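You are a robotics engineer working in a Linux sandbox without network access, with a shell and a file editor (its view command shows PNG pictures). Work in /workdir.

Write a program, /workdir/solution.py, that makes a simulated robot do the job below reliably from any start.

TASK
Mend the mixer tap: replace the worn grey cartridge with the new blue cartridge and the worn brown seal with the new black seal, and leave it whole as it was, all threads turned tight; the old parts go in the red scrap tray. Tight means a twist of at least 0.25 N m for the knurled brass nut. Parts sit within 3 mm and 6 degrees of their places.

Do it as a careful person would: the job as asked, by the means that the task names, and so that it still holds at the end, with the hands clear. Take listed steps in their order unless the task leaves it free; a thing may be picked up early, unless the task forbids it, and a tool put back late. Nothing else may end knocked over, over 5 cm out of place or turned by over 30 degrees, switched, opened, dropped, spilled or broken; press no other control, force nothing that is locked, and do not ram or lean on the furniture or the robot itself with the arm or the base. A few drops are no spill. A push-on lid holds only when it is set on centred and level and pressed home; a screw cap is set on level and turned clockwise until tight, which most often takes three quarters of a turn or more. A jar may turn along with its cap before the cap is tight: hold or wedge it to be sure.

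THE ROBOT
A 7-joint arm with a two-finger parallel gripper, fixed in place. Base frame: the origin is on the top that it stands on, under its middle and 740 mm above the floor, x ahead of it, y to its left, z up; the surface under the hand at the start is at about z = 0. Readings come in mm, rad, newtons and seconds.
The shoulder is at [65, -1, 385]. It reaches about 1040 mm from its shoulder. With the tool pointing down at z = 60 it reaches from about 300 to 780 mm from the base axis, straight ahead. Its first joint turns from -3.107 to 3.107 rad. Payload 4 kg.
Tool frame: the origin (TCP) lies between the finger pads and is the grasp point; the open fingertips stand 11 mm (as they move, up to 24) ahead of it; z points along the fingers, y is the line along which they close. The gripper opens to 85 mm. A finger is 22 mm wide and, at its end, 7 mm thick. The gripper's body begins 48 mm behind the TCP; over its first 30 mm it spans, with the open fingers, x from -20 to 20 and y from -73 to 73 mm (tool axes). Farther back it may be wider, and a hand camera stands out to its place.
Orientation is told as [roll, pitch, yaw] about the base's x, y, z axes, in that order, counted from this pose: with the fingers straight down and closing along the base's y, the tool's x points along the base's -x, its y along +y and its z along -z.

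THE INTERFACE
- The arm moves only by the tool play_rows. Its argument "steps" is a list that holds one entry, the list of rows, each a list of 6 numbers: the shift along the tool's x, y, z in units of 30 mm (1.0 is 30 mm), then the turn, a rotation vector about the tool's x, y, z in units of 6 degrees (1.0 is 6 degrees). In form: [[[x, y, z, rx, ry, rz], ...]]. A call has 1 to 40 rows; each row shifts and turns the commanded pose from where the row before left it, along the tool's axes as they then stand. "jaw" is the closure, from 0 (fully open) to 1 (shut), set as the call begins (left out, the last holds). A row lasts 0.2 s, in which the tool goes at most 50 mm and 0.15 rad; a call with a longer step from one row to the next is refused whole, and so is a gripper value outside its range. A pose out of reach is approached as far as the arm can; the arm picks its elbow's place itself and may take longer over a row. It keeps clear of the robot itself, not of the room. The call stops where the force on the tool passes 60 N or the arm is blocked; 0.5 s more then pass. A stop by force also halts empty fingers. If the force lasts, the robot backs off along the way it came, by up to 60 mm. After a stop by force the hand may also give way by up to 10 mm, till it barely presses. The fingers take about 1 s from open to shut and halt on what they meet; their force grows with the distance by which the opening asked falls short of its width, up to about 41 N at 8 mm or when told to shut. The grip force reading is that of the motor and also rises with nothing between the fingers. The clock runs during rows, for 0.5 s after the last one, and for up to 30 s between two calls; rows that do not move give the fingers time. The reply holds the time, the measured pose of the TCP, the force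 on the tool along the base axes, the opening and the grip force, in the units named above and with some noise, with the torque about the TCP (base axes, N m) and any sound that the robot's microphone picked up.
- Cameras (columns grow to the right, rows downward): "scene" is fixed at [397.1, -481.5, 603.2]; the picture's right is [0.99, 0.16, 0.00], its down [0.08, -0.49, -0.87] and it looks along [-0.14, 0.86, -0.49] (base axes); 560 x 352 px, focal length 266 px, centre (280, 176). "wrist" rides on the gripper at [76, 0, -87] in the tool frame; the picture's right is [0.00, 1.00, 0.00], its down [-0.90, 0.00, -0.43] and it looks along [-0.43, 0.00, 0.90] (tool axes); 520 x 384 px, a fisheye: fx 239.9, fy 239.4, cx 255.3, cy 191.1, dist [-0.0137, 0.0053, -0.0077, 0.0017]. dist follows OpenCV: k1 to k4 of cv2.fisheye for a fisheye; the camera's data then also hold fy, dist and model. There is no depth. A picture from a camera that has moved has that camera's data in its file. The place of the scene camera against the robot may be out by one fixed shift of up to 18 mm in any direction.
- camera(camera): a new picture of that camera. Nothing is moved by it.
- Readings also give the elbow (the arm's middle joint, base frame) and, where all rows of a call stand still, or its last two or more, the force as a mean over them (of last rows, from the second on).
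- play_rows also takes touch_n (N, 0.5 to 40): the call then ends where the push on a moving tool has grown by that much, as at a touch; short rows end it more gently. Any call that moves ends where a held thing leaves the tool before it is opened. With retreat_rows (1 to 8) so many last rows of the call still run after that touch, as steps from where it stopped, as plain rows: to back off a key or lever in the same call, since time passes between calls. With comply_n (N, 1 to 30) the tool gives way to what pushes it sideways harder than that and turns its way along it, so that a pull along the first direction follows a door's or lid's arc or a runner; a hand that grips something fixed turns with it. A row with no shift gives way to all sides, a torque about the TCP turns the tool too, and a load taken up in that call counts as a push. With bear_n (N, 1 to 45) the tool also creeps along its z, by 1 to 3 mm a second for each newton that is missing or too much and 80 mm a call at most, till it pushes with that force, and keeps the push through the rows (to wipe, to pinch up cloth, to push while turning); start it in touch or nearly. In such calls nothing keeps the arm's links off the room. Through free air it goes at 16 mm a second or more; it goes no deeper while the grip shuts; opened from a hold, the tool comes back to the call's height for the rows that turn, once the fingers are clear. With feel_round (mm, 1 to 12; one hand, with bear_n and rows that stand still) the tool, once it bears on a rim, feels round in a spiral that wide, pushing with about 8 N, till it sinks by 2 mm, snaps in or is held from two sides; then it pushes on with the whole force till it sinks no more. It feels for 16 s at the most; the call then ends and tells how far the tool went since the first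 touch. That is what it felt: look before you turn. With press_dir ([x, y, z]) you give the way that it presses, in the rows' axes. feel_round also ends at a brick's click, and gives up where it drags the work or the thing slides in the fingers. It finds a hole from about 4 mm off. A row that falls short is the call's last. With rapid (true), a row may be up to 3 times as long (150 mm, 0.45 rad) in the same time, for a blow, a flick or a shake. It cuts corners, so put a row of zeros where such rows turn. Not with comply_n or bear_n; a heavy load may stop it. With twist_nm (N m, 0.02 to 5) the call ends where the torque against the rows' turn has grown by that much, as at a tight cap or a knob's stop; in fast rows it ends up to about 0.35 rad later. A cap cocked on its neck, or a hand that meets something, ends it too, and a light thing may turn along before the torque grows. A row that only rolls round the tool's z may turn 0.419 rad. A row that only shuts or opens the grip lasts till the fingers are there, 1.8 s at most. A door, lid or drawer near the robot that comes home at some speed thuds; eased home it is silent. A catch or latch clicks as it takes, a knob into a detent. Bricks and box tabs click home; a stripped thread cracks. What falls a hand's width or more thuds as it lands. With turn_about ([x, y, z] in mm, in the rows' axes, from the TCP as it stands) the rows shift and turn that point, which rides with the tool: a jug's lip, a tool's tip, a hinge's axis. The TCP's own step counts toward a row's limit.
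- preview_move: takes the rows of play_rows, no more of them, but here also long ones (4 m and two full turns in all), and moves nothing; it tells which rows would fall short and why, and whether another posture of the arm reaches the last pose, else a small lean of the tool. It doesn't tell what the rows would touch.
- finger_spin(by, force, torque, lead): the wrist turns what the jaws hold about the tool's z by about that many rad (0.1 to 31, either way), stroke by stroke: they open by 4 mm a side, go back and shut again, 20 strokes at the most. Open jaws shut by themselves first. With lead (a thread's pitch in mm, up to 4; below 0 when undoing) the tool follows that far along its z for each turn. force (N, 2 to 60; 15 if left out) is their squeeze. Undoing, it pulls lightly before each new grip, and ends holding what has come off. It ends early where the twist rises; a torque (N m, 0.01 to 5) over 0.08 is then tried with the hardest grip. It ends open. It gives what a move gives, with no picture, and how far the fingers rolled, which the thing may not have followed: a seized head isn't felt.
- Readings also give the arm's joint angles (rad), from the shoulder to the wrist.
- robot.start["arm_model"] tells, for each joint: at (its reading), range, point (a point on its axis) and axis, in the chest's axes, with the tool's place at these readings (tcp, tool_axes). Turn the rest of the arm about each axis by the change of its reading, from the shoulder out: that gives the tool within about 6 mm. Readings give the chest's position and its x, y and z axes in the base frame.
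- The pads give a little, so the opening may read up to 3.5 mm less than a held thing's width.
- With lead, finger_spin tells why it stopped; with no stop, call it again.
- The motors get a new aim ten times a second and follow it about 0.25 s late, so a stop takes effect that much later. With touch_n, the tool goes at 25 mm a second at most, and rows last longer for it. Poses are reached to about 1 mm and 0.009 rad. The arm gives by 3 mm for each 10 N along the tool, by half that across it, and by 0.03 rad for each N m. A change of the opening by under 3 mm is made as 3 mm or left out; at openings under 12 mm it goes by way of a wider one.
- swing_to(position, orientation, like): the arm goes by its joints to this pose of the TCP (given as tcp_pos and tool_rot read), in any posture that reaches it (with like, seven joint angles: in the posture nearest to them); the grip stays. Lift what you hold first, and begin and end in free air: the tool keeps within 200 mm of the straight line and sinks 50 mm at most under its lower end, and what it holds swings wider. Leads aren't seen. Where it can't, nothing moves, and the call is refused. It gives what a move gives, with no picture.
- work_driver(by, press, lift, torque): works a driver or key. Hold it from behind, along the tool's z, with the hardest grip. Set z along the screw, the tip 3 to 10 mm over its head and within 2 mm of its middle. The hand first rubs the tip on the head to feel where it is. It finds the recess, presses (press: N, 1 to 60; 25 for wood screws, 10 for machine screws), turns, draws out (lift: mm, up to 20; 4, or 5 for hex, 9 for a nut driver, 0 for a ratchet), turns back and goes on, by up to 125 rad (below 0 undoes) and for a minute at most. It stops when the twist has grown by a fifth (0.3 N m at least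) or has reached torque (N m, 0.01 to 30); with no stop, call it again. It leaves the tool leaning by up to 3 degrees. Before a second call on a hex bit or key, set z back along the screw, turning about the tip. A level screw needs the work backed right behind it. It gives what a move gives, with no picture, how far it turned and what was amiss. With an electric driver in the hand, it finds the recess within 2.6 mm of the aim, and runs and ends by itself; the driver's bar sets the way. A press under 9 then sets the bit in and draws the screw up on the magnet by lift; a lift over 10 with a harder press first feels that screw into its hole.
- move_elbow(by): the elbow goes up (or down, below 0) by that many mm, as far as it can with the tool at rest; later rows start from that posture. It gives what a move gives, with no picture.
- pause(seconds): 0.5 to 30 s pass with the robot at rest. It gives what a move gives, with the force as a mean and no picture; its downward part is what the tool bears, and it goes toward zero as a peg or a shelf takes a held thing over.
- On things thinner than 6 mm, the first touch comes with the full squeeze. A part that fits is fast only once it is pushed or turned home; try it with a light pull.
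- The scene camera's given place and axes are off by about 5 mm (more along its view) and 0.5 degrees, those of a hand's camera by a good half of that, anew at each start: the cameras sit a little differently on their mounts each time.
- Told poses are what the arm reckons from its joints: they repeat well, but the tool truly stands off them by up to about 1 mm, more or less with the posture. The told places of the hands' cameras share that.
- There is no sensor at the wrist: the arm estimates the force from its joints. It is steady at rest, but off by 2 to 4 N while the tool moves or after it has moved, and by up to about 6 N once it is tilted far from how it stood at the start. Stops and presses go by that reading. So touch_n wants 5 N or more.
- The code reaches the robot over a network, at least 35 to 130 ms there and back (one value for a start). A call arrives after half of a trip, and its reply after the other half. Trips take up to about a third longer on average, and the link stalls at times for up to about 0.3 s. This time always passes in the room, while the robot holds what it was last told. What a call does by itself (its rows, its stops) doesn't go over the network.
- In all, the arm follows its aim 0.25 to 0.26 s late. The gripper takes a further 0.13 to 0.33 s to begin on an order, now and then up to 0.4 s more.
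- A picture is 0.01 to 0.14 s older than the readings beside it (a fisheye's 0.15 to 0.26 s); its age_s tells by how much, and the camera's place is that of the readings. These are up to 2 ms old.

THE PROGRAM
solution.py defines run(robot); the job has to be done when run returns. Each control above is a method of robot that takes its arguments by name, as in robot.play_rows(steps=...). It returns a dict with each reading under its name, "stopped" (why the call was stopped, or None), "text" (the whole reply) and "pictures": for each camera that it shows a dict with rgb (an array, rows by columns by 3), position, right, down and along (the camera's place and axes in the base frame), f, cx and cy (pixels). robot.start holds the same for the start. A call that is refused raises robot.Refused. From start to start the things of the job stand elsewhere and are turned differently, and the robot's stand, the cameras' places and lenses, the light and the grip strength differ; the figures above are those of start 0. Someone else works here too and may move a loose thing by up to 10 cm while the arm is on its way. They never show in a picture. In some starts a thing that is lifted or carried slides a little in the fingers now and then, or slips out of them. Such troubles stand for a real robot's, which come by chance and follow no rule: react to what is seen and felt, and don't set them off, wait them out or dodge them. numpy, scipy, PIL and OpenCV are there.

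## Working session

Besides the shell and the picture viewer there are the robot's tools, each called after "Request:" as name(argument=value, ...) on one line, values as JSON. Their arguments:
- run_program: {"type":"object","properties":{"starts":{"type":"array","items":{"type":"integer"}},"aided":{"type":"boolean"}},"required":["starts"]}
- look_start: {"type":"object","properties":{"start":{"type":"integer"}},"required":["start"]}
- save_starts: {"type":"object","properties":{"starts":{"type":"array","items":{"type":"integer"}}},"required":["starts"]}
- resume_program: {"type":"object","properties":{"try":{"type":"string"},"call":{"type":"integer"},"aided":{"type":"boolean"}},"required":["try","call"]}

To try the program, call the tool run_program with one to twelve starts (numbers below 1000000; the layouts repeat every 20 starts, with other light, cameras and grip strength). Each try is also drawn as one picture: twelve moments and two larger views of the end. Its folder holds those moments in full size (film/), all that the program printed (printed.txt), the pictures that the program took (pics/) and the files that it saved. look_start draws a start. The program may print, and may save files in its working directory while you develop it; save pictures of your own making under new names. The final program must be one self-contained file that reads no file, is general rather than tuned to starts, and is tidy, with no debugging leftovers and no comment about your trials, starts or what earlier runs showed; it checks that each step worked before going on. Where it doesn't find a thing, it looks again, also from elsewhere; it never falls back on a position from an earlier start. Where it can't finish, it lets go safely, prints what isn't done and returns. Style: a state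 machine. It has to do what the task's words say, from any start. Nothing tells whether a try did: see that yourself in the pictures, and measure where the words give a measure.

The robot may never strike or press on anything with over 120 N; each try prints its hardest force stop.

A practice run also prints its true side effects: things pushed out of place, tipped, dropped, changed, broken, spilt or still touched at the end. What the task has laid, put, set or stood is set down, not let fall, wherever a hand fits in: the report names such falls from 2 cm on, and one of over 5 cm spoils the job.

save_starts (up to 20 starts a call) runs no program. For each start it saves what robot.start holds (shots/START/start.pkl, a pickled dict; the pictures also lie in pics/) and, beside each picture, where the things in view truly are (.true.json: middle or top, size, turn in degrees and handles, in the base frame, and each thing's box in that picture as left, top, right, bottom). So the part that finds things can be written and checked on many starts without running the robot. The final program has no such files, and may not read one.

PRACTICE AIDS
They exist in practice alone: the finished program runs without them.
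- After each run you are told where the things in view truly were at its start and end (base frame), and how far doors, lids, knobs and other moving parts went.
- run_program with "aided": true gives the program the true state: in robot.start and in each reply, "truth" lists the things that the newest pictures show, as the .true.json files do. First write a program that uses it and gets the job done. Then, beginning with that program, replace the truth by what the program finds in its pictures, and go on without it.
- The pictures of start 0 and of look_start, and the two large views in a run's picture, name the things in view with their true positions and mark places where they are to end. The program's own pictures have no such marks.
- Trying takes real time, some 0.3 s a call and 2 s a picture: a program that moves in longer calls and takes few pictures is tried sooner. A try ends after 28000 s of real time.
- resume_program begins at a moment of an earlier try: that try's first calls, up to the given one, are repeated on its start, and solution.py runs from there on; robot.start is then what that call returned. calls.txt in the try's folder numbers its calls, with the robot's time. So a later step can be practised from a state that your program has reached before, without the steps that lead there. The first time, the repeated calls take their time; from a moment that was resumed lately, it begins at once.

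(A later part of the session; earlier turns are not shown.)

```bash
cd /workdir/dev; cat p_view.py p_calib.py p_find.py
```

```text
# ---------------------------------------------------------------- pictures

# log(red / green) and log(blue / green) under a light that makes the tap's plate white
HUES = {"green": (-0.26, -0.14), "grey": (0.0, -0.03), "red": (0.72, -0.07), "brown": (0.33, -0.2),
        "brass": (0.15, -0.9), "blue": (-0.3, 0.4)}


def sample(image, pixels):
    """The image's values at the given places (column, row); zero outside it."""
    shape, count = pixels.shape[:-1], pixels[..., 0].size
    places = np.zeros((-(-count // 1024) * 1024, 2), np.float32)
    places[:count] = pixels.reshape(-1, 2)
    values = cv2.remap(image, places.reshape(-1, 1024, 2), None, cv2.INTER_LINEAR)
    return values.reshape(len(places), *image.shape[2:])[:count].reshape(shape + image.shape[2:])


def blur(image, sigma):
    return cv2.GaussianBlur(image, (0, 0), sigma)


def white_of(picture):
    """The colour that white has in this camera's pictures, judged by the green table."""
    rgb = picture["rgb"].reshape(-1, 3) + 1.0
    green = (rgb[:, 1] > 1.12 * rgb[:, 0]) & (rgb[:, 1] > rgb[:, 2]) & (rgb[:, 1] > 50)
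    if green.mean() < 0.02:
        return np.percentile(rgb, 90, axis=0)
    return np.median(rgb[green], 0) / np.exp(np.insert(HUES["green"], 1, 0) - 0.3)


class View:
    """A picture and the place of its camera, corrected by the error of the camera's mount."""

    def __init__(self, picture, mount=np.zeros(6), white=np.ones(3)):
        self.rgb = (picture["rgb"] / white).astype(np.float32)
        self.told_eye = np.array(picture["position"], float)
        self.told_axes = np.array([picture["right"], picture["down"], picture["along"]], float)
        self.focus = np.array([picture["f"], picture.get("fy") or picture["f"]])
        self.centre = np.array([picture["cx"], picture["cy"]]) - 0.5
        self.fisheye = picture["dist"] if picture.get("model") == "fisheye" else None
        self.open = np.ones(self.rgb.shape[:2], np.float32)
        if self.fisheye is not None:
            lens = np.zeros(self.open.shape, np.uint8)
            lit = cv2.findNonZero((blur(picture["rgb"].max(2), 2) > 20).astype(np.uint8))
            cv2.fillConvexPoly(lens, cv2.convexHull(lit), 1)
            self.open *= cv2.erode(lens, np.ones((11, 11)))
        self.remount(mount)

    def remount(self, mount):
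        self.eye = self.told_eye + mount[:3] @ self.told_axes
        self.axes = turn(mount[3:]) @ self.told_axes

    def _stretch(self, angle):
        return 1 + sum(k * angle ** (2 * n + 2) for n, k in enumerate(self.fisheye))

    def project(self, points):
        d = (points - self.eye) @ self.axes.T
        if self.fisheye is None:
            return d[..., :2] / np.maximum(d[..., 2:], 1.0) * self.focus + self.centre
        r = np.maximum(np.hypot(d[..., 0], d[..., 1]), 1e-9)
        angle = np.minimum(np.arctan2(r, d[..., 2]), 1.5)
        return d[..., :2] * (angle * self._stretch(angle) / r)[..., None] * self.focus + self.centre

    def on_level(self, pixels, z):
        """Where the rays of these pixels meet the level z."""
        flat = (np.asarray(pixels, float) - self.centre) / self.focus
        r = angle = np.linalg.norm(flat, axis=-1, keepdims=True)
        if self.fisheye is None:
            angle = np.arctan(r)
        else:
            for _ in range(5):
                angle = r / self._stretch(angle)
        rays = np.concatenate([unit(flat) * np.sin(angle), np.cos(angle)], -1) @ self.axes
        return self.eye + rays * (z - self.eye[2]) / np.minimum(rays[..., 2:], -1e-3)

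    def without(self, clouds_of_points):
        """The view without those parts of the picture that the clouds take up."""
        view = copy.copy(self)
        view.open = self.open.copy()
        for derived in ("edges", "soft_edges", "colours"):
            vars(view).pop(derived, None)
        for points in clouds_of_points:
            hull = cv2.convexHull(np.round(self.project(points)).astype(np.int32))
            cv2.fillConvexPoly(view.open, hull, 0)
            cv2.polylines(view.open, [hull], True, 0, 3)
        return view

    @cached_property
    def edges(self):
        """Per pixel (cos 2a, sin 2a) of the edge's normal, about 1 long on any clear edge."""
        smooth = blur(np.sqrt(self.rgb + 0.02), 0.8)
        dx, dy = (cv2.Scharr(smooth, -1, k, 1 - k, scale=1 / 32) for k in (1, 0))
        xx, yy, xy = (dx * dx).mean(2), (dy * dy).mean(2), (dx * dy).mean(2)
        grain = np.median((xx + yy)[self.open > 0])
        scale = self.open / (cv2.dilate(xx + yy, np.ones((3, 3))) + 8 * grain + 4e-5)
        return np.dstack([(xx - yy) * scale, 2 * xy * scale])

    @cached_property
    def soft_edges(self):
        return blur(self.edges, 1.3)

    @cached_property
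    def colours(self):
        """Per pixel, the index of the nearest colour in HUES; -1 where nothing is seen."""
        light = np.log(blur(self.rgb, 0.7) + 0.02)
        hue = light[..., None, ::2] - light[..., None, 1:2]
        index = ((hue - list(HUES.values())) ** 2).sum(-1).argmin(-1)
        value = light.max(-1)
        dark = (value < -1.2) | (value < cv2.morphologyEx(value, cv2.MORPH_CLOSE, np.ones((9, 9))) - 0.55)
        index[dark & (index <= list(HUES).index("grey"))] = len(HUES)
        return np.where(self.open > 0, index, -1)

    def mask(self, *names):
        return np.isin(self.colours, [[*HUES, "black"].index(name) for name in names]).astype(np.float32)

    def trace(self, pose, outline):
        """The pixels of an outline and its normals in the picture."""
        points = apply(pose, outline[:, :3])
        pixels = self.project(points)
        along = unit(self.project(points + outline[:, 3:] @ pose[:3, :3].T * 0.3) - pixels)
        return pixels, along[:, ::-1] * [1, -1]

    @staticmethod
    def agreement(edges, pixels, normals):
        """How well the picture's edges at these pixels agree with the normals."""
        nx, ny = normals[..., 0], normals[..., 1]
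        values = sample(edges, pixels)
        return values[..., 0] * (nx * nx - ny * ny) + values[..., 1] * 2 * nx * ny

    def nearest_edges(self, pixels, normals, reach):
        """For each pixel the best edge along its normal, and the weight that it deserves."""
        steps = np.arange(-reach - 0.75, reach + 0.76, 0.25)
        profile = self.agreement(self.edges, pixels[:, None] + steps[:, None] * normals[:, None],
                                 normals[:, None])
        best = 3 + (profile * np.exp(-0.5 * (steps / reach) ** 2))[:, 3:-3].argmax(1)
        around = np.take_along_axis(profile, best[:, None] + np.arange(-3, 4), 1)
        weights = np.maximum(around - 0.5 * around[:, 3:4], 1e-6)
        offsets = steps[best] + weights @ np.arange(-3, 4) * 0.25 / weights.sum(1)
        return pixels + offsets[:, None] * normals, np.clip(around[:, 3] - 0.2, 0, 1)


def eye_in(pose, view):
    return pose[:3, :3].T @ (view.eye - pose[:3, 3])


def fit_outline(shape, views, pose_of, leeway, reaches=(3, 1.5, 1)):
    """The parameters for which the shape at pose_of(parameters) lies on the pictures' edges.

    They start at zero; leeway tells how far each of them may be expected to be off.
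    """
    values = np.zeros(len(leeway))
    for reach in reaches:
        pose, found = pose_of(values * leeway), []
        for view in views:
            outline = shape.outline(eye_in(pose, view))
            pixels, normals = view.trace(pose, outline)
            found.append((view, outline[:, :3], normals, *view.nearest_edges(pixels, normals, reach)))

        def misses(values):
            pose = pose_of(values * leeway)
            return np.concatenate([((view.project(apply(pose, points)) - edges) * normals).sum(1)
                                   * weights * 2 / reach
                                   for view, points, normals, edges, weights in found] + [values])

        values = least_squares(misses, values, loss="soft_l1", f_scale=0.7, max_nfev=8).x
    return values * leeway


def edge_scores(shape, views, pose):
    """The agreement of all the seen edge points of the shape with the pictures."""
    scores = []
    for view in views:
        pixels, normals = view.trace(pose, shape.outline(eye_in(pose, view)))
        scores.append(view.agreement(view.edges, pixels, normals)[sample(view.open, pixels) > 0.5])
    return np.concatenate(scores)



def find_dots(view, points, reach):
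    """The pixels of the handle's red and blue dots near the given points, and how clear they are."""
    pixels, strengths = [], []
    window = grid(*[np.arange(-reach, reach + 1)] * 2)
    for point, channel in zip(points, (0, 2)):
        places = np.round(view.project(point)) + window
        rgb = sample(view.rgb, places).reshape(2 * reach + 1, -1, 3)
        excess = blur(rgb[..., channel] - np.delete(rgb, channel, -1).mean(-1), 0.7)
        peak = np.unravel_index(blur(excess, 1.5).argmax(), excess.shape)
        top = max(excess[peak], 1e-3)
        labels = cv2.connectedComponents((excess > 0.4 * top).astype(np.uint8))[1]
        weights = ((labels == labels[peak]) * np.clip(excess / top - 0.4, 1e-6, 0.4)).ravel()
        pixels.append(weights @ places / weights.sum())
        strengths.append(top)
    return np.array(pixels), min(strengths)


def calibrate(views, tap, dots):
    """The error of the camera's mount and the tap's pose, from views of it from several sides.

    The plate's upper edges and the dots (in the tap's frame) serve as the target. The third result is
    the median miss of the dots in pixels.
    """
    rim = tap.shape.edges[np.abs(tap.shape.edges[:, 2] - PLATE[2]) < 0.1]
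    rim = rim[(np.abs(rim[:, :2]) > PLATE[:2] - 0.1).any(1) & (np.abs(rim[:, :2]) < PLATE[:2] - 8).any(1)]
    leeway = np.array([3, 3, 6, 0.006, 0.006, 0.006, 10, 10, 0.1] + [2] * 6)

    def unpack(values):
        values = values * leeway
        for view in views:
            view.remount(values[:6])
        pose = frame(tap.pose[:3, 3] + [*values[6:8], 0], turn(values[8] * Z) @ tap.pose[:3, :3])
        return pose, apply(pose, dots + values[9:].reshape(2, 3))

    values = np.zeros(len(leeway))
    for reach, loss in ((7, "soft_l1"), (4, "soft_l1"), (2, "cauchy"), (1.5, "cauchy")):
        (pose, points), found = unpack(values), []
        seen_dots = [find_dots(view, points, round(3 * reach) + 4)[0] for view in views]
        for view in views:
            pixels, normals = view.trace(pose, rim)
            edges, weights = view.nearest_edges(pixels, normals, reach)
            outwards = normals * np.sign(((pixels - view.project(pose[:3, 3])) * normals).sum(1))[:, None]
            weights *= sample(view.mask("green"), edges + 4 * outwards)
            weights *= sample(view.mask("grey"), edges - 3 * outwards)
            found.append((edges, normals, weights))

        def misses(values):
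            pose, points = unpack(values)
            parts = [values]
            for view, seen, (edges, normals, weights) in zip(views, seen_dots, found):
                parts.append(((view.project(apply(pose, rim[:, :3])) - edges) * normals).sum(1) * weights / 0.2)
                parts.append((view.project(points) - seen).ravel() / 0.12)
            return np.concatenate(parts)

        values = least_squares(misses, values, loss=loss, max_nfev=25).x
    pose, points = unpack(values)
    miss = np.median([np.abs(view.project(points) - seen) for view, seen in zip(views, seen_dots)])
    return values[:6] * leeway[:6], pose, miss

# ---------------------------------------------------------------- finding things

SLIDING = (2, 2, 0, 0, 0, 0.1)      # the leeway of a thing that lies on a known top


def correlate(image, pixels, weights, reach):
    """The weighted mean of the image at the pixels, for all their shifts of up to reach."""
    pixels = np.round(pixels).astype(int)
    low, size = pixels.min(0), np.ptp(pixels, axis=0) + 1
    template = np.zeros((size[1], size[0], weights.shape[1]), np.float32)
    np.add.at(template, tuple((pixels - low).T[::-1]), weights / len(pixels))
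    window = cv2.warpAffine(image, np.float32([[1, 0, reach - low[0]], [0, 1, reach - low[1]]]),
                            tuple(map(int, size + 2 * reach)), flags=cv2.INTER_NEAREST)
    return cv2.matchTemplate(window, template, cv2.TM_CCORR)


def slide_to_match(thing, view, colour, pose, reach):
    """The best score of the thing within reach of the pose, in a level shift, and that pose."""
    eye, middle = eye_in(pose, view), apply(pose, thing.middle)
    pixels, normals = view.trace(pose, thing.shape.outline(eye))
    faces = view.project(apply(pose, thing.shape.surface(eye, pose[2, :3])))
    if not len(faces):
        return 0.0, pose
    reach = math.ceil(reach * view.focus[0] / np.linalg.norm(eye))
    nx, ny = normals.T
    score = correlate(view.soft_edges, pixels, np.stack([nx * nx - ny * ny, 2 * nx * ny], 1), reach)
    score *= correlate(colour, faces, np.ones((len(faces), 1)), reach)
    shift = np.array(np.unravel_index(score.argmax(), score.shape)[::-1]) - reach
    return score.max(), shifted(pose, view.on_level(view.project(middle) + shift, middle[2]) - middle)


def refine(thing, views, pose, leeway, reaches=(3, 1.5, 1)):
    """Fit the pose to the edges; leeway is that of its shifts and turns along the base's axes."""
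    middle = apply(pose, thing.middle)

    def pose_of(values):
        return shifted(turned(pose, turn(values[3:]), middle), values[:3])

    return pose_of(fit_outline(thing.shape, views, pose_of, np.array(leeway, float), reaches))


def likeness(thing, views, pose):
    """How well the thing at that pose explains the pictures, by its edges and its colour."""
    edges = edge_scores(thing.shape, views, pose)
    coloured, seen = 0.0, 3.0
    for view in views:
        pixels = view.project(apply(pose, thing.shape.surface(eye_in(pose, view), pose[2, :3])))
        coloured += sample(view.mask(*thing.colours), pixels).sum()
        seen += sample(view.open, pixels).sum()
    score = edges.sum() / (len(edges) + 20) * coloured / seen
    if thing.name == "handle" and pose[2, 2] > 0.7:
        clearest = max(find_dots(view, apply(pose, DOTS), 4)[1] for view in views)
        score *= 1.3 if clearest > 0.1 else 0.5
    return score


def candidates(thing, view, spots, reach, upright_only=False):
    """The poses that match best near the spots, as (score, pose), the best first."""
    colour, rests = view.mask(*thing.colours), list(thing.rests(upright_only))
    found = [slide_to_match(thing, view, colour, shifted(rest, spot), reach)
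             for spot in spots for rest in rests]
    return sorted(found, key=lambda item: -item[0])


def distinct(thing, found, count, distance, angle=math.pi):
    """The first so many of the candidates that differ from all before them in place or tilt."""
    kept = []
    for score, pose in found:
        if len(kept) < count and all(
                apart(apply(pose, thing.middle), apply(other, thing.middle)) > distance
                or angle_between(pose[:3, 2], other[:3, 2]) > angle for _, other in kept):
            kept.append((score, pose))
    return kept


def likely_spots(thing, view):
    """The places on the table where the picture has a patch of the thing's size and colour."""
    cell, steps = 5, np.arange(-140, 141)
    points = view.eye * [1, 1, 0] + grid(steps * cell, steps * cell, [thing.middle[2] / 2])
    colour = sample(view.mask(*thing.colours), view.project(points)).reshape(len(steps), -1)
    patch = blur(colour, 0.6 * thing.radius / cell) - blur(colour, 1.2 * thing.radius / cell)
    peaks = (patch == cv2.dilate(patch, np.ones((7, 7)))) & (patch > 0.02)
    return points[peaks.ravel()][np.argsort(-patch[peaks])] * [1, 1, 0]


def identify(part, views, spots, reach, upright_only=False):
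    """The likeness and pose of the part near the spots, from two or more views."""
    best = (0.0, None)
    for view in views:
        for _, pose in distinct(part, candidates(part, view, spots, reach, upright_only), 5, 6, 0.5):
            pose = refine(part, views, pose, [4, 4, 4, 0.15, 0.15, 0.15], (6, 3, 2, 1))
            best = max(best, (likeness(part, views, pose), pose), key=lambda item: item[0])
    return best


def at_rest(part, views, pose, floor):
    """The pose made exact, if the part lies squarely on a top of that height; else as it is."""
    up = pose[2, :3]
    rest = min([Z, -Z, unit(up * [1, 1, 0])], key=lambda way: angle_between(way, up))
    square = turned(pose, turn(turn_onto(pose[:3, :3] @ rest, Z)), apply(pose, part.middle))
    gap = apply(square, part.shape.hull)[:, 2].min() - floor
    if angle_between(rest, up) > 0.25 or abs(gap) > 4:
        return pose
    square = refine(part, views, shifted(square, -gap * Z), SLIDING)
    return square if likeness(part, views, square) > 0.85 * likeness(part, views, pose) else pose


def fit_in_hand(part, view, tool, held, opening):
    """The part's shift along the tool's x and y and its turn about its axis, against held."""
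    waist = apply(held, part.waist * Z)
    squashed = np.diag([1, min(1, (opening + 1) / part.width), 1])

    def pose_of(values):
        return tool @ shifted(turned(held, squashed @ turn(values[2] * held[:3, 2]), waist), [*values[:2], 0])

    values = fit_outline(part.shape, [view], pose_of, np.array([3, 1, 0.1 * (part.symmetry > 0)]), (7, 4, 2, 1.2))
    return values, likeness(part, [view], pose_of(values))
```

```bash
cd /workdir/dev; cat p_arm.py p_chart.py
```

```text
# ---------------------------------------------------------------- the arm

SHOULDER = np.array([60.0, 0.0, 385.0])
WRIST = 309.5               # how far the wrist lies behind the TCP
REACH = (252.0, 722.0)      # the wrist's least and greatest distance from the shoulder
HIGH = 340.0                # a height at which the hand clears everything


class Slipped(Exception):
    """The part has left the fingers."""


class Failed(Exception):
    """The job cannot go on."""


class Stuck(Failed):
    """The hand has not got to a pose."""


def attitude(yaw, lean=np.zeros(3)):
    """The tool's axes: fingers down at that yaw, then leaned by a level rotation vector."""
    return turn(lean) @ turn(yaw * Z) @ DOWN


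def yaw_and_lean(tool):
    lean = turn_onto(-Z, tool[:3, 2])
    return heading(turn(-lean) @ -tool[:3, 0]), lean


def wrist_of(tool):
    return tool[:3, 3] - WRIST * tool[:3, 2] - SHOULDER


def twist_of(tool):
    """About the angle of the arm's last joint at that pose."""
    return wrap(yaw_and_lean(tool)[0] + math.pi - heading(wrist_of(tool)))


def in_reach(tool):
    return REACH[0] <= np.linalg.norm(wrist_of(tool)) <= REACH[1] and abs(twist_of(tool)) < 2.7


def leaned_into_reach(tool):
    """The pose, leaned about its TCP as little as the arm needs to get there."""
    for _ in range(60):
        wrist = wrist_of(tool)
        length = np.linalg.norm(wrist)
        if REACH[0] <= length <= REACH[1]:
            break
        way = unit(np.cross(Z, wrist)) * (1 if length < REACH[0] else -1)
        tool = turned(tool, turn(0.01 * way), tool[:3, 3])
    return tool


def raised(tool):
    """The pose over that one at which the hand clears everything."""
    yaw, _ = yaw_and_lean(tool)
    return leaned_into_reach(frame([*tool[:2, 3], max(tool[2, 3], HIGH)], attitude(yaw)))


class Arm:
    """Moves the tool. It keeps the last reply and the pose that the tool was last told (aim)."""

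    def __init__(self, robot):
        self.robot, self.reply = robot, robot.start
        self.aim = self.tool
        self.holding = False

    @property
    def tool(self):
        rotation = Rotation.from_euler("xyz", self.reply["tool_rot"]).as_matrix() @ DOWN
        return frame(self.reply["tcp_pos"], rotation)

    @property
    def height(self):
        return self.reply["tcp_pos"][2]

    @property
    def opening(self):
        return self.reply["width"]

    @property
    def stopped(self):
        return self.reply["stopped"] or ""

    def play(self, rows, **options):
        self.reply = self.robot.play_rows(steps=[np.asarray(rows, float).tolist()], **options)
        if self.holding and ("left the tool" in self.stopped or self.opening < 5):
            self.holding, self.aim = False, self.tool
            raise Slipped

    def line(self, start, goal, step, turn_step=0.14):
        """The poses on the straight way to the goal, turning the way that the last joint can."""
        (yaw, lean), (_, last_lean) = yaw_and_lean(start), yaw_and_lean(goal)
        joint = self.reply["joint angles"][6] if start is self.aim else 0.0
        swing = twist_of(goal) - joint - wrap(twist_of(start) - joint)
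        swing += wrap(heading(wrist_of(goal)) - heading(wrist_of(start)))
        shift, leaning = (goal - start)[:3, 3], last_lean - lean
        count = max(np.linalg.norm(shift) / step, math.hypot(swing, np.linalg.norm(leaning)) / turn_step)
        return [frame(start[:3, 3] + share * shift, attitude(yaw + share * swing, lean + share * leaning))
                for share in spread(0, 1, 1 / max(count, 1))[1:]]

    def rows_through(self, poses):
        steps = [relative(a, b) for a, b in zip([self.aim, *poses], poses)]
        return [[*step[:3, 3] / 30, *Rotation.from_matrix(step[:3, :3]).as_rotvec() / math.radians(6)]
                for step in steps]

    def follow(self, poses, **options):
        """Go through the poses; the result tells whether the tool got to the last one."""
        for first in range(0, len(poses), 40):
            some = poses[first:first + 40]
            self.play(self.rows_through(some), **options)
            if self.stopped or "out of reach" in self.reply["text"]:
                way = unit((some[-1] - self.aim)[:3, 3])
                on_line = shifted(self.aim, way * (way @ (self.tool - self.aim)[:3, 3]))
                self.aim = on_line if "row's line" in self.stopped else self.tool
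                return False
            self.aim = some[-1]
        return True

    def move(self, goal, step=30.0, **options):
        """Go straight to the goal; a part that is left behind on purpose does not end the move."""
        arrived = self.follow(self.line(self.aim, goal, step), **options)
        if "left the tool" in self.stopped:
            arrived = self.follow(self.line(self.aim, goal, step), **options)
        return arrived

    def shift(self, shift, step=30.0, **options):
        return self.move(shifted(self.aim, shift), step, **options)

    def settle(self, goal, tolerance=0.9):
        """Go to the goal and take out what friction in the joints leaves over."""
        if not np.allclose(goal, self.aim, atol=1e-3):
            self.move(goal)
        for _ in range(4):
            miss = relative(goal, self.tool)
            angles = Rotation.from_matrix(miss[:3, :3]).as_rotvec()
            if np.abs(miss[:3, 3]).max() < tolerance and np.abs(angles).max() < 0.01:
                break
            self.aim = goal @ frame(0.8 * miss[:3, 3], turn(0.8 * angles))
            self.move(goal)

    def roll(self, angles, rise=0.0, **options):
        """Turn the downward tool anticlockwise, as seen from above, and lift it meanwhile."""
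        self.play([[0, 0, -rise / 30 / len(angles), 0, 0, -angle / math.radians(6)] for angle in angles], **options)
        self.aim = self.tool if self.stopped else self.aim @ frame(-rise * Z, turn(-sum(angles) * Z))

    def bear(self, force, twists=(0, 0, 0), **options):
        """Push along the tool with that force, while it turns about its axis by these angles."""
        before = self.tool
        self.play([[0, 0, 0, 0, 0, twist / math.radians(6)] for twist in twists], bear_n=force, **options)
        self.aim = shifted(self.aim, (self.tool - before)[:3, 3])

    def ease_off(self):
        """Draw back till the tool barely presses."""
        for _ in range(3):
            push = -self.tool[:3, 2] @ self.reply["ft_force"]
            if push > 4:
                self.follow(self.line(self.aim, shifted(self.aim, -0.4 * push * self.aim[:3, 2]), 4))

    def jaws(self, opening, holding=False):
        self.holding = False
        self.play([[0] * 6], jaw=float(np.clip(1 - opening / WIDE_OPEN, 0, 1)))
        self.holding = holding

    def can_follow(self, poses):
        steps = [np.asarray(self.rows_through(poses)).tolist()]
        return not self.robot.preview_move(steps=steps).get("would fall short")

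    def swing(self, goal):
        """Go to the goal by the joints, ending with the elbow up, if the arm can."""
        like = [heading(wrist_of(goal)), 0.7, 0.0, 1.6, 0.0, 0.85, twist_of(goal)]
        orientation = Rotation.from_matrix(goal[:3, :3] @ DOWN).as_euler("xyz")
        try:
            self.reply = self.robot.swing_to(position=goal[:3, 3].tolist(),
                                             orientation=orientation.tolist(), like=like)
        except self.robot.Refused:
            return False
        self.aim = self.tool if self.stopped else goal
        return True

    def raise_elbow(self, aside=0.12):
        """Bring the elbow back up after rolls have swung it aside, so that poses repeat well."""
        if abs(self.reply["joint angles"][2]) > aside and not self.swing(self.aim):
            self.reply = self.robot.move_elbow(by=300)

    def picture(self):
        """A picture from the hand's camera, once the arm has come to rest."""
        self.play([[0] * 6])
        return self.robot.camera(camera="wrist")["pictures"]["wrist"]


# ---------------------------------------------------------------- room to move

class Chart:
    """The heights of what stands on the table round the tap, as seen from above."""

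    CELL, HALF = 2.0, 400

    def __init__(self, centre):
        self.corner = centre[:2] - self.CELL * self.HALF
        self.heights = np.zeros((2 * self.HALF, 2 * self.HALF), np.float32)

    def _cells(self, points):
        cells = np.clip(np.round((points[..., :2] - self.corner) / self.CELL), 0, 2 * self.HALF - 1)
        return cells[..., 0].astype(int), cells[..., 1].astype(int)

    def _disc(self, radius):
        return cv2.getStructuringElement(cv2.MORPH_ELLIPSE, (2 * round(radius / self.CELL) + 1,) * 2)

    def at(self, points):
        return self.heights[self._cells(points)]

    def clearance(self, points):
        return (points[:, 2] - self.at(points)).min()

    def including(self, things, margin=0.0):
        """A chart with these things on it too, and with all on it grown sideways by margin."""
        heights = np.zeros_like(self.heights)
        for thing in things:
            points = apply(thing.pose, thing.shape.skin)
            np.maximum.at(heights, self._cells(points), points[:, 2])
        chart = copy.copy(self)
        heights = np.maximum(self.heights, cv2.morphologyEx(heights, cv2.MORPH_CLOSE, np.ones((3, 3))))
        chart.heights = cv2.dilate(heights, self._disc(margin))
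        return chart

    def mark_clutter(self, views, known, behind):
        """Mark where no view shows the bare table or a known thing.

        Such a patch is taken to rise from its rim, and also in the direction behind, like a stand.
        """
        steps = np.arange(2 * self.HALF) * self.CELL
        points = grid(steps, steps, [0]) + [*self.corner, 0]
        free = self.including(known, 8).heights > 0
        for view in views:
            free |= sample(view.mask("green"), view.project(points)).reshape(free.shape) > 0.5
        clutter = cv2.morphologyEx((~free).astype(np.uint8), cv2.MORPH_OPEN, self._disc(10))
        depth = cv2.distanceTransform(clutter, cv2.DIST_L2, 5) * self.CELL
        offsets = (points - points.mean(0)).reshape(*free.shape, 3)
        front = (offsets @ behind)[(clutter > 0) & (np.linalg.norm(offsets, axis=2) < 330)].min(initial=330)
        depth = np.maximum(depth, offsets @ behind - max(front, 60))
        self.heights = (clutter * np.minimum(15 + 2 * depth, 275)).astype(np.float32)


BITE = 9.0              # how far the fingertips reach past the middle of a grip
PLAY = 14.0             # by how much the fingers open beyond a part's width
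SQUARE = 0.06           # the greatest slant of a part in the fingers at which it is fitted


@dataclass
class Grip:
    tool: np.ndarray
    width: float
    up: np.ndarray      # the direction in the part's frame that is to point up when it is set down


def next_up(part, tool):
    """The part's direction that is to point up next, on the way to standing upright."""
    rotation = part.pose[:3, :3]
    if part.flat:
        return Z if rotation[:, 2] @ (tool[:3, 0] * 0.2 - tool[:3, 2]) > 0 else -Z
    if tilt_of(part.pose) < 2.2:
        return Z
    return part.ups()[1] if part.levered else unit(rotation.T @ tool[:3, 0] * [1, 1, 0])


def grips(part, yaw, to_stand, chart):
    """The grips for which the hand has room, the most convenient first.

    yaw is the one preferred. If the part is to stand upright afterwards, the hand leans so that as
    much as possible of the turn is already made.
    """
    axis, options = part.pose[:3, 2], []
    for swing in np.arange(-12, 12) * math.pi / 12:
        across = attitude(yaw + swing)[:, 1]
        ways = [(unit(across - (across @ axis) * axis), part.width, part.waist + rise, 0.1 * rise)
                for rise in (0, 4)[:2 - part.flat]]
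        if part.levered:
            ways.append((axis * np.sign(across @ axis), part.shape.height, part.middle[2], 0))
        for (closing, width, waist, cost), pitch in product(ways, (0, .05, .11, .18, .3, .45)):
            for side in (1, -1)[:1 + (pitch > 0)]:
                if angle_between(closing, across) > 0.2:
                    continue
                ahead = turn(side * pitch * closing) @ unit(closing[2] * closing - Z)
                tool = frame(apply(part.pose, waist * Z) + (BITE - fingertips(width)) * ahead,
                             np.column_stack([np.cross(closing, ahead), closing, ahead]))
                up = next_up(part, tool) if to_stand else part.pose[2, :3]
                slant = angle_between(-ahead, part.pose[:3, :3] @ up)
                camera_under = slant > 0.5 and tool[:3, 0] @ part.pose[:3, :3] @ up < -0.3
                if not camera_under:
                    options.append((cost + 8 * slant + 0.5 * abs(swing), Grip(tool, width, up)))
    for least_bite in (7, 2):
        for _, grip in sorted(options, key=lambda option: option[0]):
            hand = np.vstack([hand_points(grip.width + 3), hand_points(grip.width + PLAY + 3)])
            lift = max(0.0, 0.7 - chart.clearance(apply(grip.tool, hand)))
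            tool = shifted(grip.tool, lift * grip.tool[:3, 2] / grip.tool[2, 2])
            bite = BITE - lift
            if (bite >= (least_bite if not part.flat else least_bite / 2.5) and in_reach(tool)
                    and chart.clearance(apply(tool, hand)) > 0
                    and not part.shape.contains(apply(relative(part.pose, tool), hand), 0).any()):
                yield replace(grip, tool=tool)


def set_downs(part, held, grip, spots, floor, yaw, chart):
    """The tool's poses that put the held part down on one of the spots, the most convenient first.

    Where grip.up cannot be brought quite upright, the part tips the rest of the way by itself.
    """
    body = apply(held, part.shape.hull)
    hand = np.vstack([hand_points(grip.width), hand_points(grip.width + PLAY + 6)])
    options = []
    for swing in np.arange(-6, 6) * math.pi / 6:
        upright = attitude(yaw + swing)
        lean = turn_onto(upright @ held[:3, :3] @ grip.up, Z)
        needed = np.linalg.norm(lean)
        for angle in {min(needed, most) for most in (1.2, 1.05, 0.9)}:
            rotation = attitude(yaw + swing, unit(lean) * angle)
            lowest = (body @ rotation[2]).min()
            gap = max(0.0, lowest + 0.7 - (hand @ rotation[2]).min())
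            if needed - angle < (0.75 if part.radius < 30 or part.levered else 0.4) and gap < 14:
                offset = [*-(rotation @ apply(held, part.middle))[:2], floor + gap - lowest]
                options += [(cost + 20 * abs(swing) + 400 * (needed - angle) + 10 * gap, rotation, spot + offset)
                            for cost, spot in spots]
    for _, rotation, position in sorted(options, key=lambda option: option[0]):
        tool = frame(position, rotation)
        if chart.clearance(apply(tool, np.vstack([body, hand]))) > -0.5 and in_reach(tool):
            yield tool
```

```bash
cd /workdir/dev; sed -n 1,360p p_repair.py
```

```text
# ---------------------------------------------------------------- the workplace

SURE = 0.27     # a likeness at which a search ends at once
LIKELY = 0.12   # the least at which a thing counts as found
FAINT = 0.08    # the least at which a thing counts as being where it was
LOOSE = 46.0    # a height that clears a part which someone has moved


class Bench:
    """What is known of the workplace, and the moves and looks that rest on it."""

    def __init__(self, arm):
        self.arm = arm
        self.mount, self.white = np.zeros(6), white_of(arm.reply["pictures"]["wrist"])
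        self.tap, self.parts = make_tap(), make_parts()
        self.scrap_tray, self.spares_tray = make_tray("scrap tray", "red"), make_tray("spares tray", "grey")
        self.clutter = None
        self.yaw = 0.0              # the hand's yaw for work on the tap: the camera over the spout
        self.load = np.zeros((0, 3))    # the points of what the hand holds, in the tool's frame

    def known(self, things, but=None):
        return [thing for thing in things if thing.pose is not None and thing is not but]

    def chart(self, but=None, margin=0.0):
        things = [self.tap, self.scrap_tray, self.spares_tray, *self.parts]
        return self.clutter.including(self.known(things, but), margin)

    def floors(self, points):
        """The heights of the level tops (table, plate, tray) under these points."""
        heights = np.zeros(len(points))
        for thing, half, height in ((self.tap, PLATE, PLATE[2]), (self.scrap_tray, TRAY, TRAY_FLOOR),
                                    (self.spares_tray, TRAY, TRAY_FLOOR)):
            if thing.pose is not None:
                heights[(np.abs(apply(np.linalg.inv(thing.pose), points)) < half)[:, :2].all(1)] = height
        return heights

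    def on_tap(self, part):
        return part.pose is not None and part.pose[2, 3] > 45 and apart(part.pose[:3, 3], self.tap.pose[:3, 3]) < 25

    def in_scrap_tray(self, part):
        points = apply(relative(self.scrap_tray.pose, part.pose), part.shape.hull)
        return (np.abs(points[:, :2]) < TRAY[:2]).all() and points[:, 2].min() < TRAY_FLOOR + 5

    def seat_of(self, part):
        return shifted(self.tap.pose, part.seat * Z)

    def over_tap(self, height, swing=0.0):
        return frame(self.tap.pose[:3, 3] + height * Z, attitude(self.yaw + swing))

    def as_in_tap(self, part):
        """The part with only those of its edges that the tap leaves to be seen."""
        shape, cartridge = part.shape.screened(self.tap.shape, -part.seat), self.parts[-2]
        if part.shape is not cartridge.shape:
            shape = shape.screened(cartridge.shape, cartridge.seat - part.seat)
        return replace(part, shape=shape)

    # ------------------------------------------------------------ moving

    def way_to(self, goal):
        """The poses to the goal over all that is in the way; a held part is kept low."""
        arm = self.arm
        margin, step = (16, 18) if arm.holding else (20, 35)
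        poses = [arm.aim, *arm.line(arm.aim, goal, step)]
        if self.clutter is None:
            return [leaned_into_reach(pose) for pose in poses[1:]]
        points = np.vstack([hand_points(round(arm.opening)), self.load[:len(self.load) * arm.holding]])
        chart = self.chart(margin=margin)
        if apart(goal[:3, 3], arm.aim[:3, 3]) > 20:
            chart.heights = np.maximum(chart.heights, LOOSE - margin)
        needed = np.array([pose[2, 3] + margin - chart.clearance(apply(pose, points)) for pose in poses])
        heights = np.maximum(maximum_filter1d(needed, 3), [pose[2, 3] for pose in poses])
        if arm.holding:
            heights[1:-1] = np.maximum(maximum_filter1d(needed, 3), min(arm.aim[2, 3], goal[2, 3]))[1:-1]
        heights = np.minimum(np.maximum.accumulate(heights), np.maximum.accumulate(heights[::-1])[::-1])
        corners = [leaned_into_reach(shifted(pose, (z - pose[2, 3]) * Z)) for pose, z in zip(poses, heights)]
        return [pose for start, end in zip([arm.aim, *corners], [*corners, goal])
                if not np.allclose(start, end, atol=0.02) for pose in arm.line(start, end, 1.3 * step, 0.148)]

    def travel(self, goal):
        """Go to the goal; where the arm gets stuck on the way, go on high up, by the joints."""
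        arm = self.arm
        if not arm.holding and arm.aim[2, 3] > 200:
            arm.raise_elbow(0.6)
        for _ in range(2):
            if arm.follow(self.way_to(goal)) or np.linalg.norm((arm.tool - goal)[:3, 3]) < 10:
                return
            arm.move(raised(arm.aim))
            arm.swing(raised(goal))
        raise Stuck("the hand does not get to where it is needed")

    def lookout(self, spot, height, backs=(0,)):
        """Free poses over the spot, all at one yaw, each so far back that the camera comes nearer."""
        chart, best = self.chart(margin=12), (math.inf, None)
        for swing in np.arange(-4, 4) * math.pi / 4:
            cost, poses = 30 * abs(swing), []
            for back in backs:
                rotation = attitude(self.yaw + swing)
                pose = leaned_into_reach(frame([*spot[:2], height] - back * rotation[:, 0], rotation))
                lift = max(0.0, 12 - chart.clearance(apply(pose, hand_points(WIDE_OPEN))))
                poses.append(leaned_into_reach(shifted(pose, lift * Z)))
                cost += lift + 300 * angle_between(poses[-1][:3, 2], -Z) + 1000 * (not in_reach(poses[-1]))
            best = min(best, (cost, poses), key=lambda item: item[0])
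        return best[1]

    # ------------------------------------------------------------ looking

    def look(self, tool=None):
        """A view from that pose, or from where the hand is, without the fingers."""
        if tool is not None:
            self.travel(tool)
        view = View(self.arm.picture(), self.mount, self.white)
        return view.without(clouds(self.arm.tool, finger_boxes(self.arm.opening)))

    def look_past_load(self, spot, yaw):
        """A view of a spot on the table while the hand holds a part."""
        rotation = attitude(yaw)
        height = LOOSE + self.load[:, 2].max() + 6
        with suppress(Stuck):
            self.travel(leaned_into_reach(frame([*spot[:2], height] - 45 * rotation[:, 0], rotation)))
        return self.look().without([apply(self.arm.tool, self.load)])

    def is_bare(self, view, tool):
        """Whether the view shows only table or tray where the tool is to put its load down."""
        points = apply(tool, np.vstack([self.load, hand_points(round(self.arm.opening + PLAY))]))
        pixels = view.project(np.unique(np.round(points[points[:, 2] < 40] / 3) * [3, 3, 0], axis=0))
        return sample(view.open - view.mask("green", "red"), pixels).mean() < 0.06

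    def looks(self, tools):
        """The views from those of the poses that the hand gets to."""
        views = []
        for tool in tools:
            with suppress(Stuck):
                views.append(self.look(tool))
        return views

    def others(self, part):
        """The clouds of points of all that could be taken for the part when it is on the table."""
        hull = self.tap.shape.hull[self.tap.shape.hull[:, 2] > PLATE[2] + 1]
        screws = [(middle - 4, middle + 4) for middle in SCREWS]
        found = [apply(self.tap.pose, hull[hull[:, 1] < -26]), apply(self.tap.pose, hull[hull[:, 1] >= -26])]
        found += clouds(self.tap.pose, walls(PLATE, 1) + screws)
        for tray in self.known([self.scrap_tray, self.spares_tray]):
            found += clouds(tray.pose, walls(TRAY))
        return found + [apply(other.pose, other.shape.hull) for other in self.known(self.parts, part)]

    def follow_tray(self, tray, view):
        """Find the tray again where it was or near there; the result tells how far it has moved."""
        pose = refine(tray, [view], tray.pose, SLIDING)
        score = likeness(tray, [view], pose)
        if score < 0.25:
            spots = tray.pose[:3, 3] + grid([-70, 0, 70], [-70, 0, 70], [0])
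            other = refine(tray, [view], candidates(tray, view, spots, 40, True)[0][1], SLIDING)
            if likeness(tray, [view], other) > max(1.4 * score, LIKELY):
                pose = other
            elif score < LIKELY:
                return 0.0
        moved, tray.pose = apart(pose[:3, 3], tray.pose[:3, 3]), pose
        return moved

    def examine(self, part, spot):
        """The likeness and pose of the part near a spot on the table, and the two views of it."""
        height = min(2 * part.radius, 70) + 50
        views = self.looks(self.lookout(spot, height, (105, -10)))
        if not views:
            return 0.0, None, views
        for tray in self.known([self.scrap_tray, self.spares_tray]):
            if apart(tray.place, spot) < 130:
                self.follow_tray(tray, views[0])
        views = [view.without(self.others(part)) for view in views]
        spot = np.array([*spot[:2], self.floors([spot])[0]])
        score, pose = identify(part, views, [spot], 25)
        if pose is not None:
            pose = at_rest(part, views, pose, self.floors([apply(pose, part.middle)])[0])
        return score, pose, views

    def examine_tap(self, part):
        """The same for a part that may be caught on the tap, at any height."""
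        views = self.looks(self.lookout(self.tap.pose[:3, 3], 190, (90, -10)))
        spots = [self.tap.pose[:3, 3] + z * Z for z in spread(part.seat, STEM_TOP, 12)]
        score, pose = identify(self.as_in_tap(part), views, spots, 8, True)
        return score * self.on_tap(replace(part, pose=pose)), pose, views

    def glimpses(self, part, view):
        """The spots on the table at which the part seems to lie, in a wide view."""
        spots = likely_spots(part, view)
        spots = spots[self.clutter.at(spots) < 40][:12]
        if "grey" in part.colours:
            for thing in self.known([self.tap, self.spares_tray]):
                spots = np.vstack([spots, apply(thing.pose, grid([-54, -18, 18, 54], [-38, 0, 38], [0]))])
        spots[:, 2] = self.floors(spots)
        spots = [spot for spot in spots if apart(spot, view.eye) < 400 and 150 < apart(spot, SHOULDER) < 900]
        best = distinct(part, candidates(part, view, spots, 22), 2, 30)
        return [apply(pose, part.middle) for score, pose in best if score > 0.05]

    def sightings(self, part, last_seen):
        """The glimpses of the part from one place after another."""
        places = [(0, -150), (250, -100), (-250, -100), (120, 30), (-120, 30), (450, -100), (-450, -100)]
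        places = sorted((apply(self.tap.pose, [x, y, 0]) for x, y in places), key=lambda p: apart(p, last_seen))
        tried = []
        for place in [last_seen, *places]:
            out = (place - SHOULDER) * [1, 1, 0]
            place = SHOULDER + unit(out) * np.clip(np.linalg.norm(out), 300, 680)
            for view in self.looks(self.lookout(place, 240)):
                for spot in self.glimpses(part, view.without(self.others(part))):
                    if all(apart(spot, other) > 15 for other in tried):
                        tried.append(spot)
                        yield spot

    def search(self, part, last_seen):
        """Find the part, first where it was; the result is the views that show it."""
        def findings():
            if apart(last_seen, self.tap.pose[:3, 3]) < 45:
                yield self.examine_tap(part)
            elif was_known:
                yield self.examine(part, last_seen)
            for spot in self.sightings(part, last_seen):
                yield self.examine(part, spot)

        was_known, best = part.pose is not None, (0.0, None, [])
        for finding in findings():
            best = max(best, finding, key=lambda item: item[0])
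            if best[0] > SURE or (best[0] > LIKELY and was_known
                                  and apart(apply(best[1], part.middle), part.place) < 6):
                break
        if best[0] < LIKELY:
            raise Failed(f"the {part.name} is not to be found")
        part.pose = best[1]
        return best[2]


# ---------------------------------------------------------------- the job

ASIDE, SCRAP, FITTED = "set aside", "in the scrap tray", "fitted"
THREAD = 6.0            # the nut's travel on its thread
PITCH = 1.5
TIGHT = 0.35            # N m, with a margin over the 0.25 asked for
SQUASH = 11.0           # by how much a seal is squeezed; it still passes the stem then
PUSH = 30.0             # N, to press a part home
TRIES = 9               # grips for one step


class Repair:
    """The state machine. Each state is a method that does its work and returns the next state."""

    def __init__(self, robot):
        self.arm = Arm(robot)
        self.bench = Bench(self.arm)
        handle, shroud, nut, ring, old_seal, old_cartridge, new_cartridge, new_seal = self.bench.parts
        self.nut, self.cartridges = nut, (old_cartridge, new_cartridge)
        scrapping = [(old_seal, SCRAP), (old_cartridge, SCRAP)]
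        self.steps = ([(part, ASIDE) for part in (handle, shroud, nut, ring)] + scrapping
                      + [(part, FITTED) for part in (new_cartridge, new_seal, ring, nut, shroud, handle)]
                      + scrapping)
        self.placed = set()         # the parts that were set down, or pressed home, where they belong
        self.yaws = {}              # the hand's yaw as it set each part down
        self.tries = self.misses = self.slides = 0
        self.last_seen, self.views = None, []
        self.seated = self.pressed = self.tight = False
        self.grip = self.held = self.as_gripped = None

    @property
    def part(self):
        return self.steps[0][0]

    @property
    def goal(self):
        return self.steps[0][1]

    @property
    def only_to_fasten(self):
        return self.goal == FITTED and self.seated and not self.pressed

    def run(self):
        state = self.find_tap
        while state:
            try:
                state = state()
            except Slipped:
                state = self.recover
            except (Failed, self.arm.robot.Refused) as reason:
                print(f"Stopped: {reason}.")
                state = self.report if state in (self.let_go, self.withdraw) else self.let_go

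    # ------------------------------------------------------------ getting ready

    def find_tap(self):
        """Look round for the red tray, and for the tap near it."""
        arm, bench = self.arm, self.bench
        tap, tray = bench.tap, bench.scrap_tray
        arm.move(raised(arm.aim))
        bearing, twist = heading(wrist_of(arm.aim)), np.clip(arm.reply["joint angles"][6], -2.4, 2.4)

        def over(point, yaw=None):
            yaw = heading(point - SHOULDER) - math.pi + twist if yaw is None else yaw
            return leaned_into_reach(frame([*point[:2], HIGH], attitude(yaw)))

        swings = np.clip(bearing + np.array([0, -0.7, -1.4, -2.1, -1.0, 0.0, 0.7, 1.4, 2.1]), -2, 2)
        for place in [arm.aim[:3, 3], *(SHOULDER + 500 * level(swing) for swing in swings)]:
            view = bench.look(over(place))
            for _, pose in candidates(tray, view, likely_spots(tray, view)[:3], 40, True)[:1]:
                view = bench.look(over(pose[:3, 3]))
                score, tray.pose = candidates(tray, view, [pose[:3, 3]], 70, True)[0]
                if score < LIKELY:
                    continue
                spots = tray.pose[:3, 3] + grid(spread(-300, 300, 60), spread(-300, 300, 60), [0])
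                patches = view.project(spots[:, None] + grid([-20, 0, 20], [-20, 0, 20], [0]))
                spots = [spot for spot, grey in zip(spots, sample(view.mask("grey"), patches).mean(1))
                         if grey > 0.3 and apart(spot, tray.place) < 300]
                for _, pose in distinct(tap, candidates(tap, view, spots, 35, True), 3, 60):
                    bench.yaw = heading(pose[:3, 0]) + math.pi / 2
                    bench.yaw += math.pi * (abs(twist_of(over(pose[:3, 3], bench.yaw))) > 2.6)
                    self.views = [bench.look(over(apply(pose, -60 * Y), bench.yaw))]
                    score, pose = candidates(tap, self.views[0], [apply(pose, tap.middle * [1, 1, 0])], 35, True)[0]
                    tap.pose = refine(tap, self.views, pose, SLIDING)
                    if score > 0.15 and find_dots(self.views[0], apply(bench.seat_of(self.part), DOTS), 10)[1] > 0.04:
                        return self.measure_tap
        raise Failed("the tap is not to be found")

    def stroke_ends(self):
        """The swings from the working yaw between which the wrist can make half a turn."""
        twist = twist_of(self.bench.over_tap(100))
        low = np.clip(twist - math.pi * (twist > 0), -2.6, 2.6 - math.pi) - twist
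        return low, low + math.pi

    def measure_tap(self):
        """Look at the tap from several sides, to learn its place and that of the camera."""
        arm, bench = self.arm, self.bench
        near, far = sorted(self.stroke_ends(), key=abs)
        views = []
        for height, share in ((260, 0), (260, 0.5), (260, 1), (165, 1), (165, 0.5), (165, 0)):
            bench.travel(bench.over_tap(height, near + share * (far - near)))
            arm.raise_elbow()
            views.append(bench.look())
        bench.mount, bench.tap.pose, miss = calibrate(views, bench.tap, DOTS + self.part.seat * Z)
        if miss > 0.5:
            self.misses += 1
            if self.misses > 2:
                raise Failed("the views of the tap do not agree")
            return self.find_tap
        bench.yaw += wrap(2 * (heading(bench.tap.pose[:3, 0]) + math.pi / 2 - bench.yaw)) / 2
        self.views[0].remount(bench.mount)
        self.views += views
        return self.survey

    def survey(self):
        """Note the spares, the trays and the free parts of the table."""
        bench = self.bench
        *fitted, cartridge, seal = bench.parts
        for part in fitted:
            part.pose = bench.seat_of(part)
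        bench.follow_tray(bench.scrap_tray, self.views[1])

        def spot_best(thing, spots_in, reach):
            poses = [refine(thing, self.views[:4], pose, SLIDING) for view in self.views[:4]
                     for _, pose in distinct(thing, candidates(thing, view, spots_in(view), reach, True), 2, 30)]
            score, pose = max([(likeness(thing, self.views[:4], pose), pose) for pose in poses] + [(0, None)],
                              key=lambda item: item[0])
            thing.pose = pose if score > 0.06 else None
```

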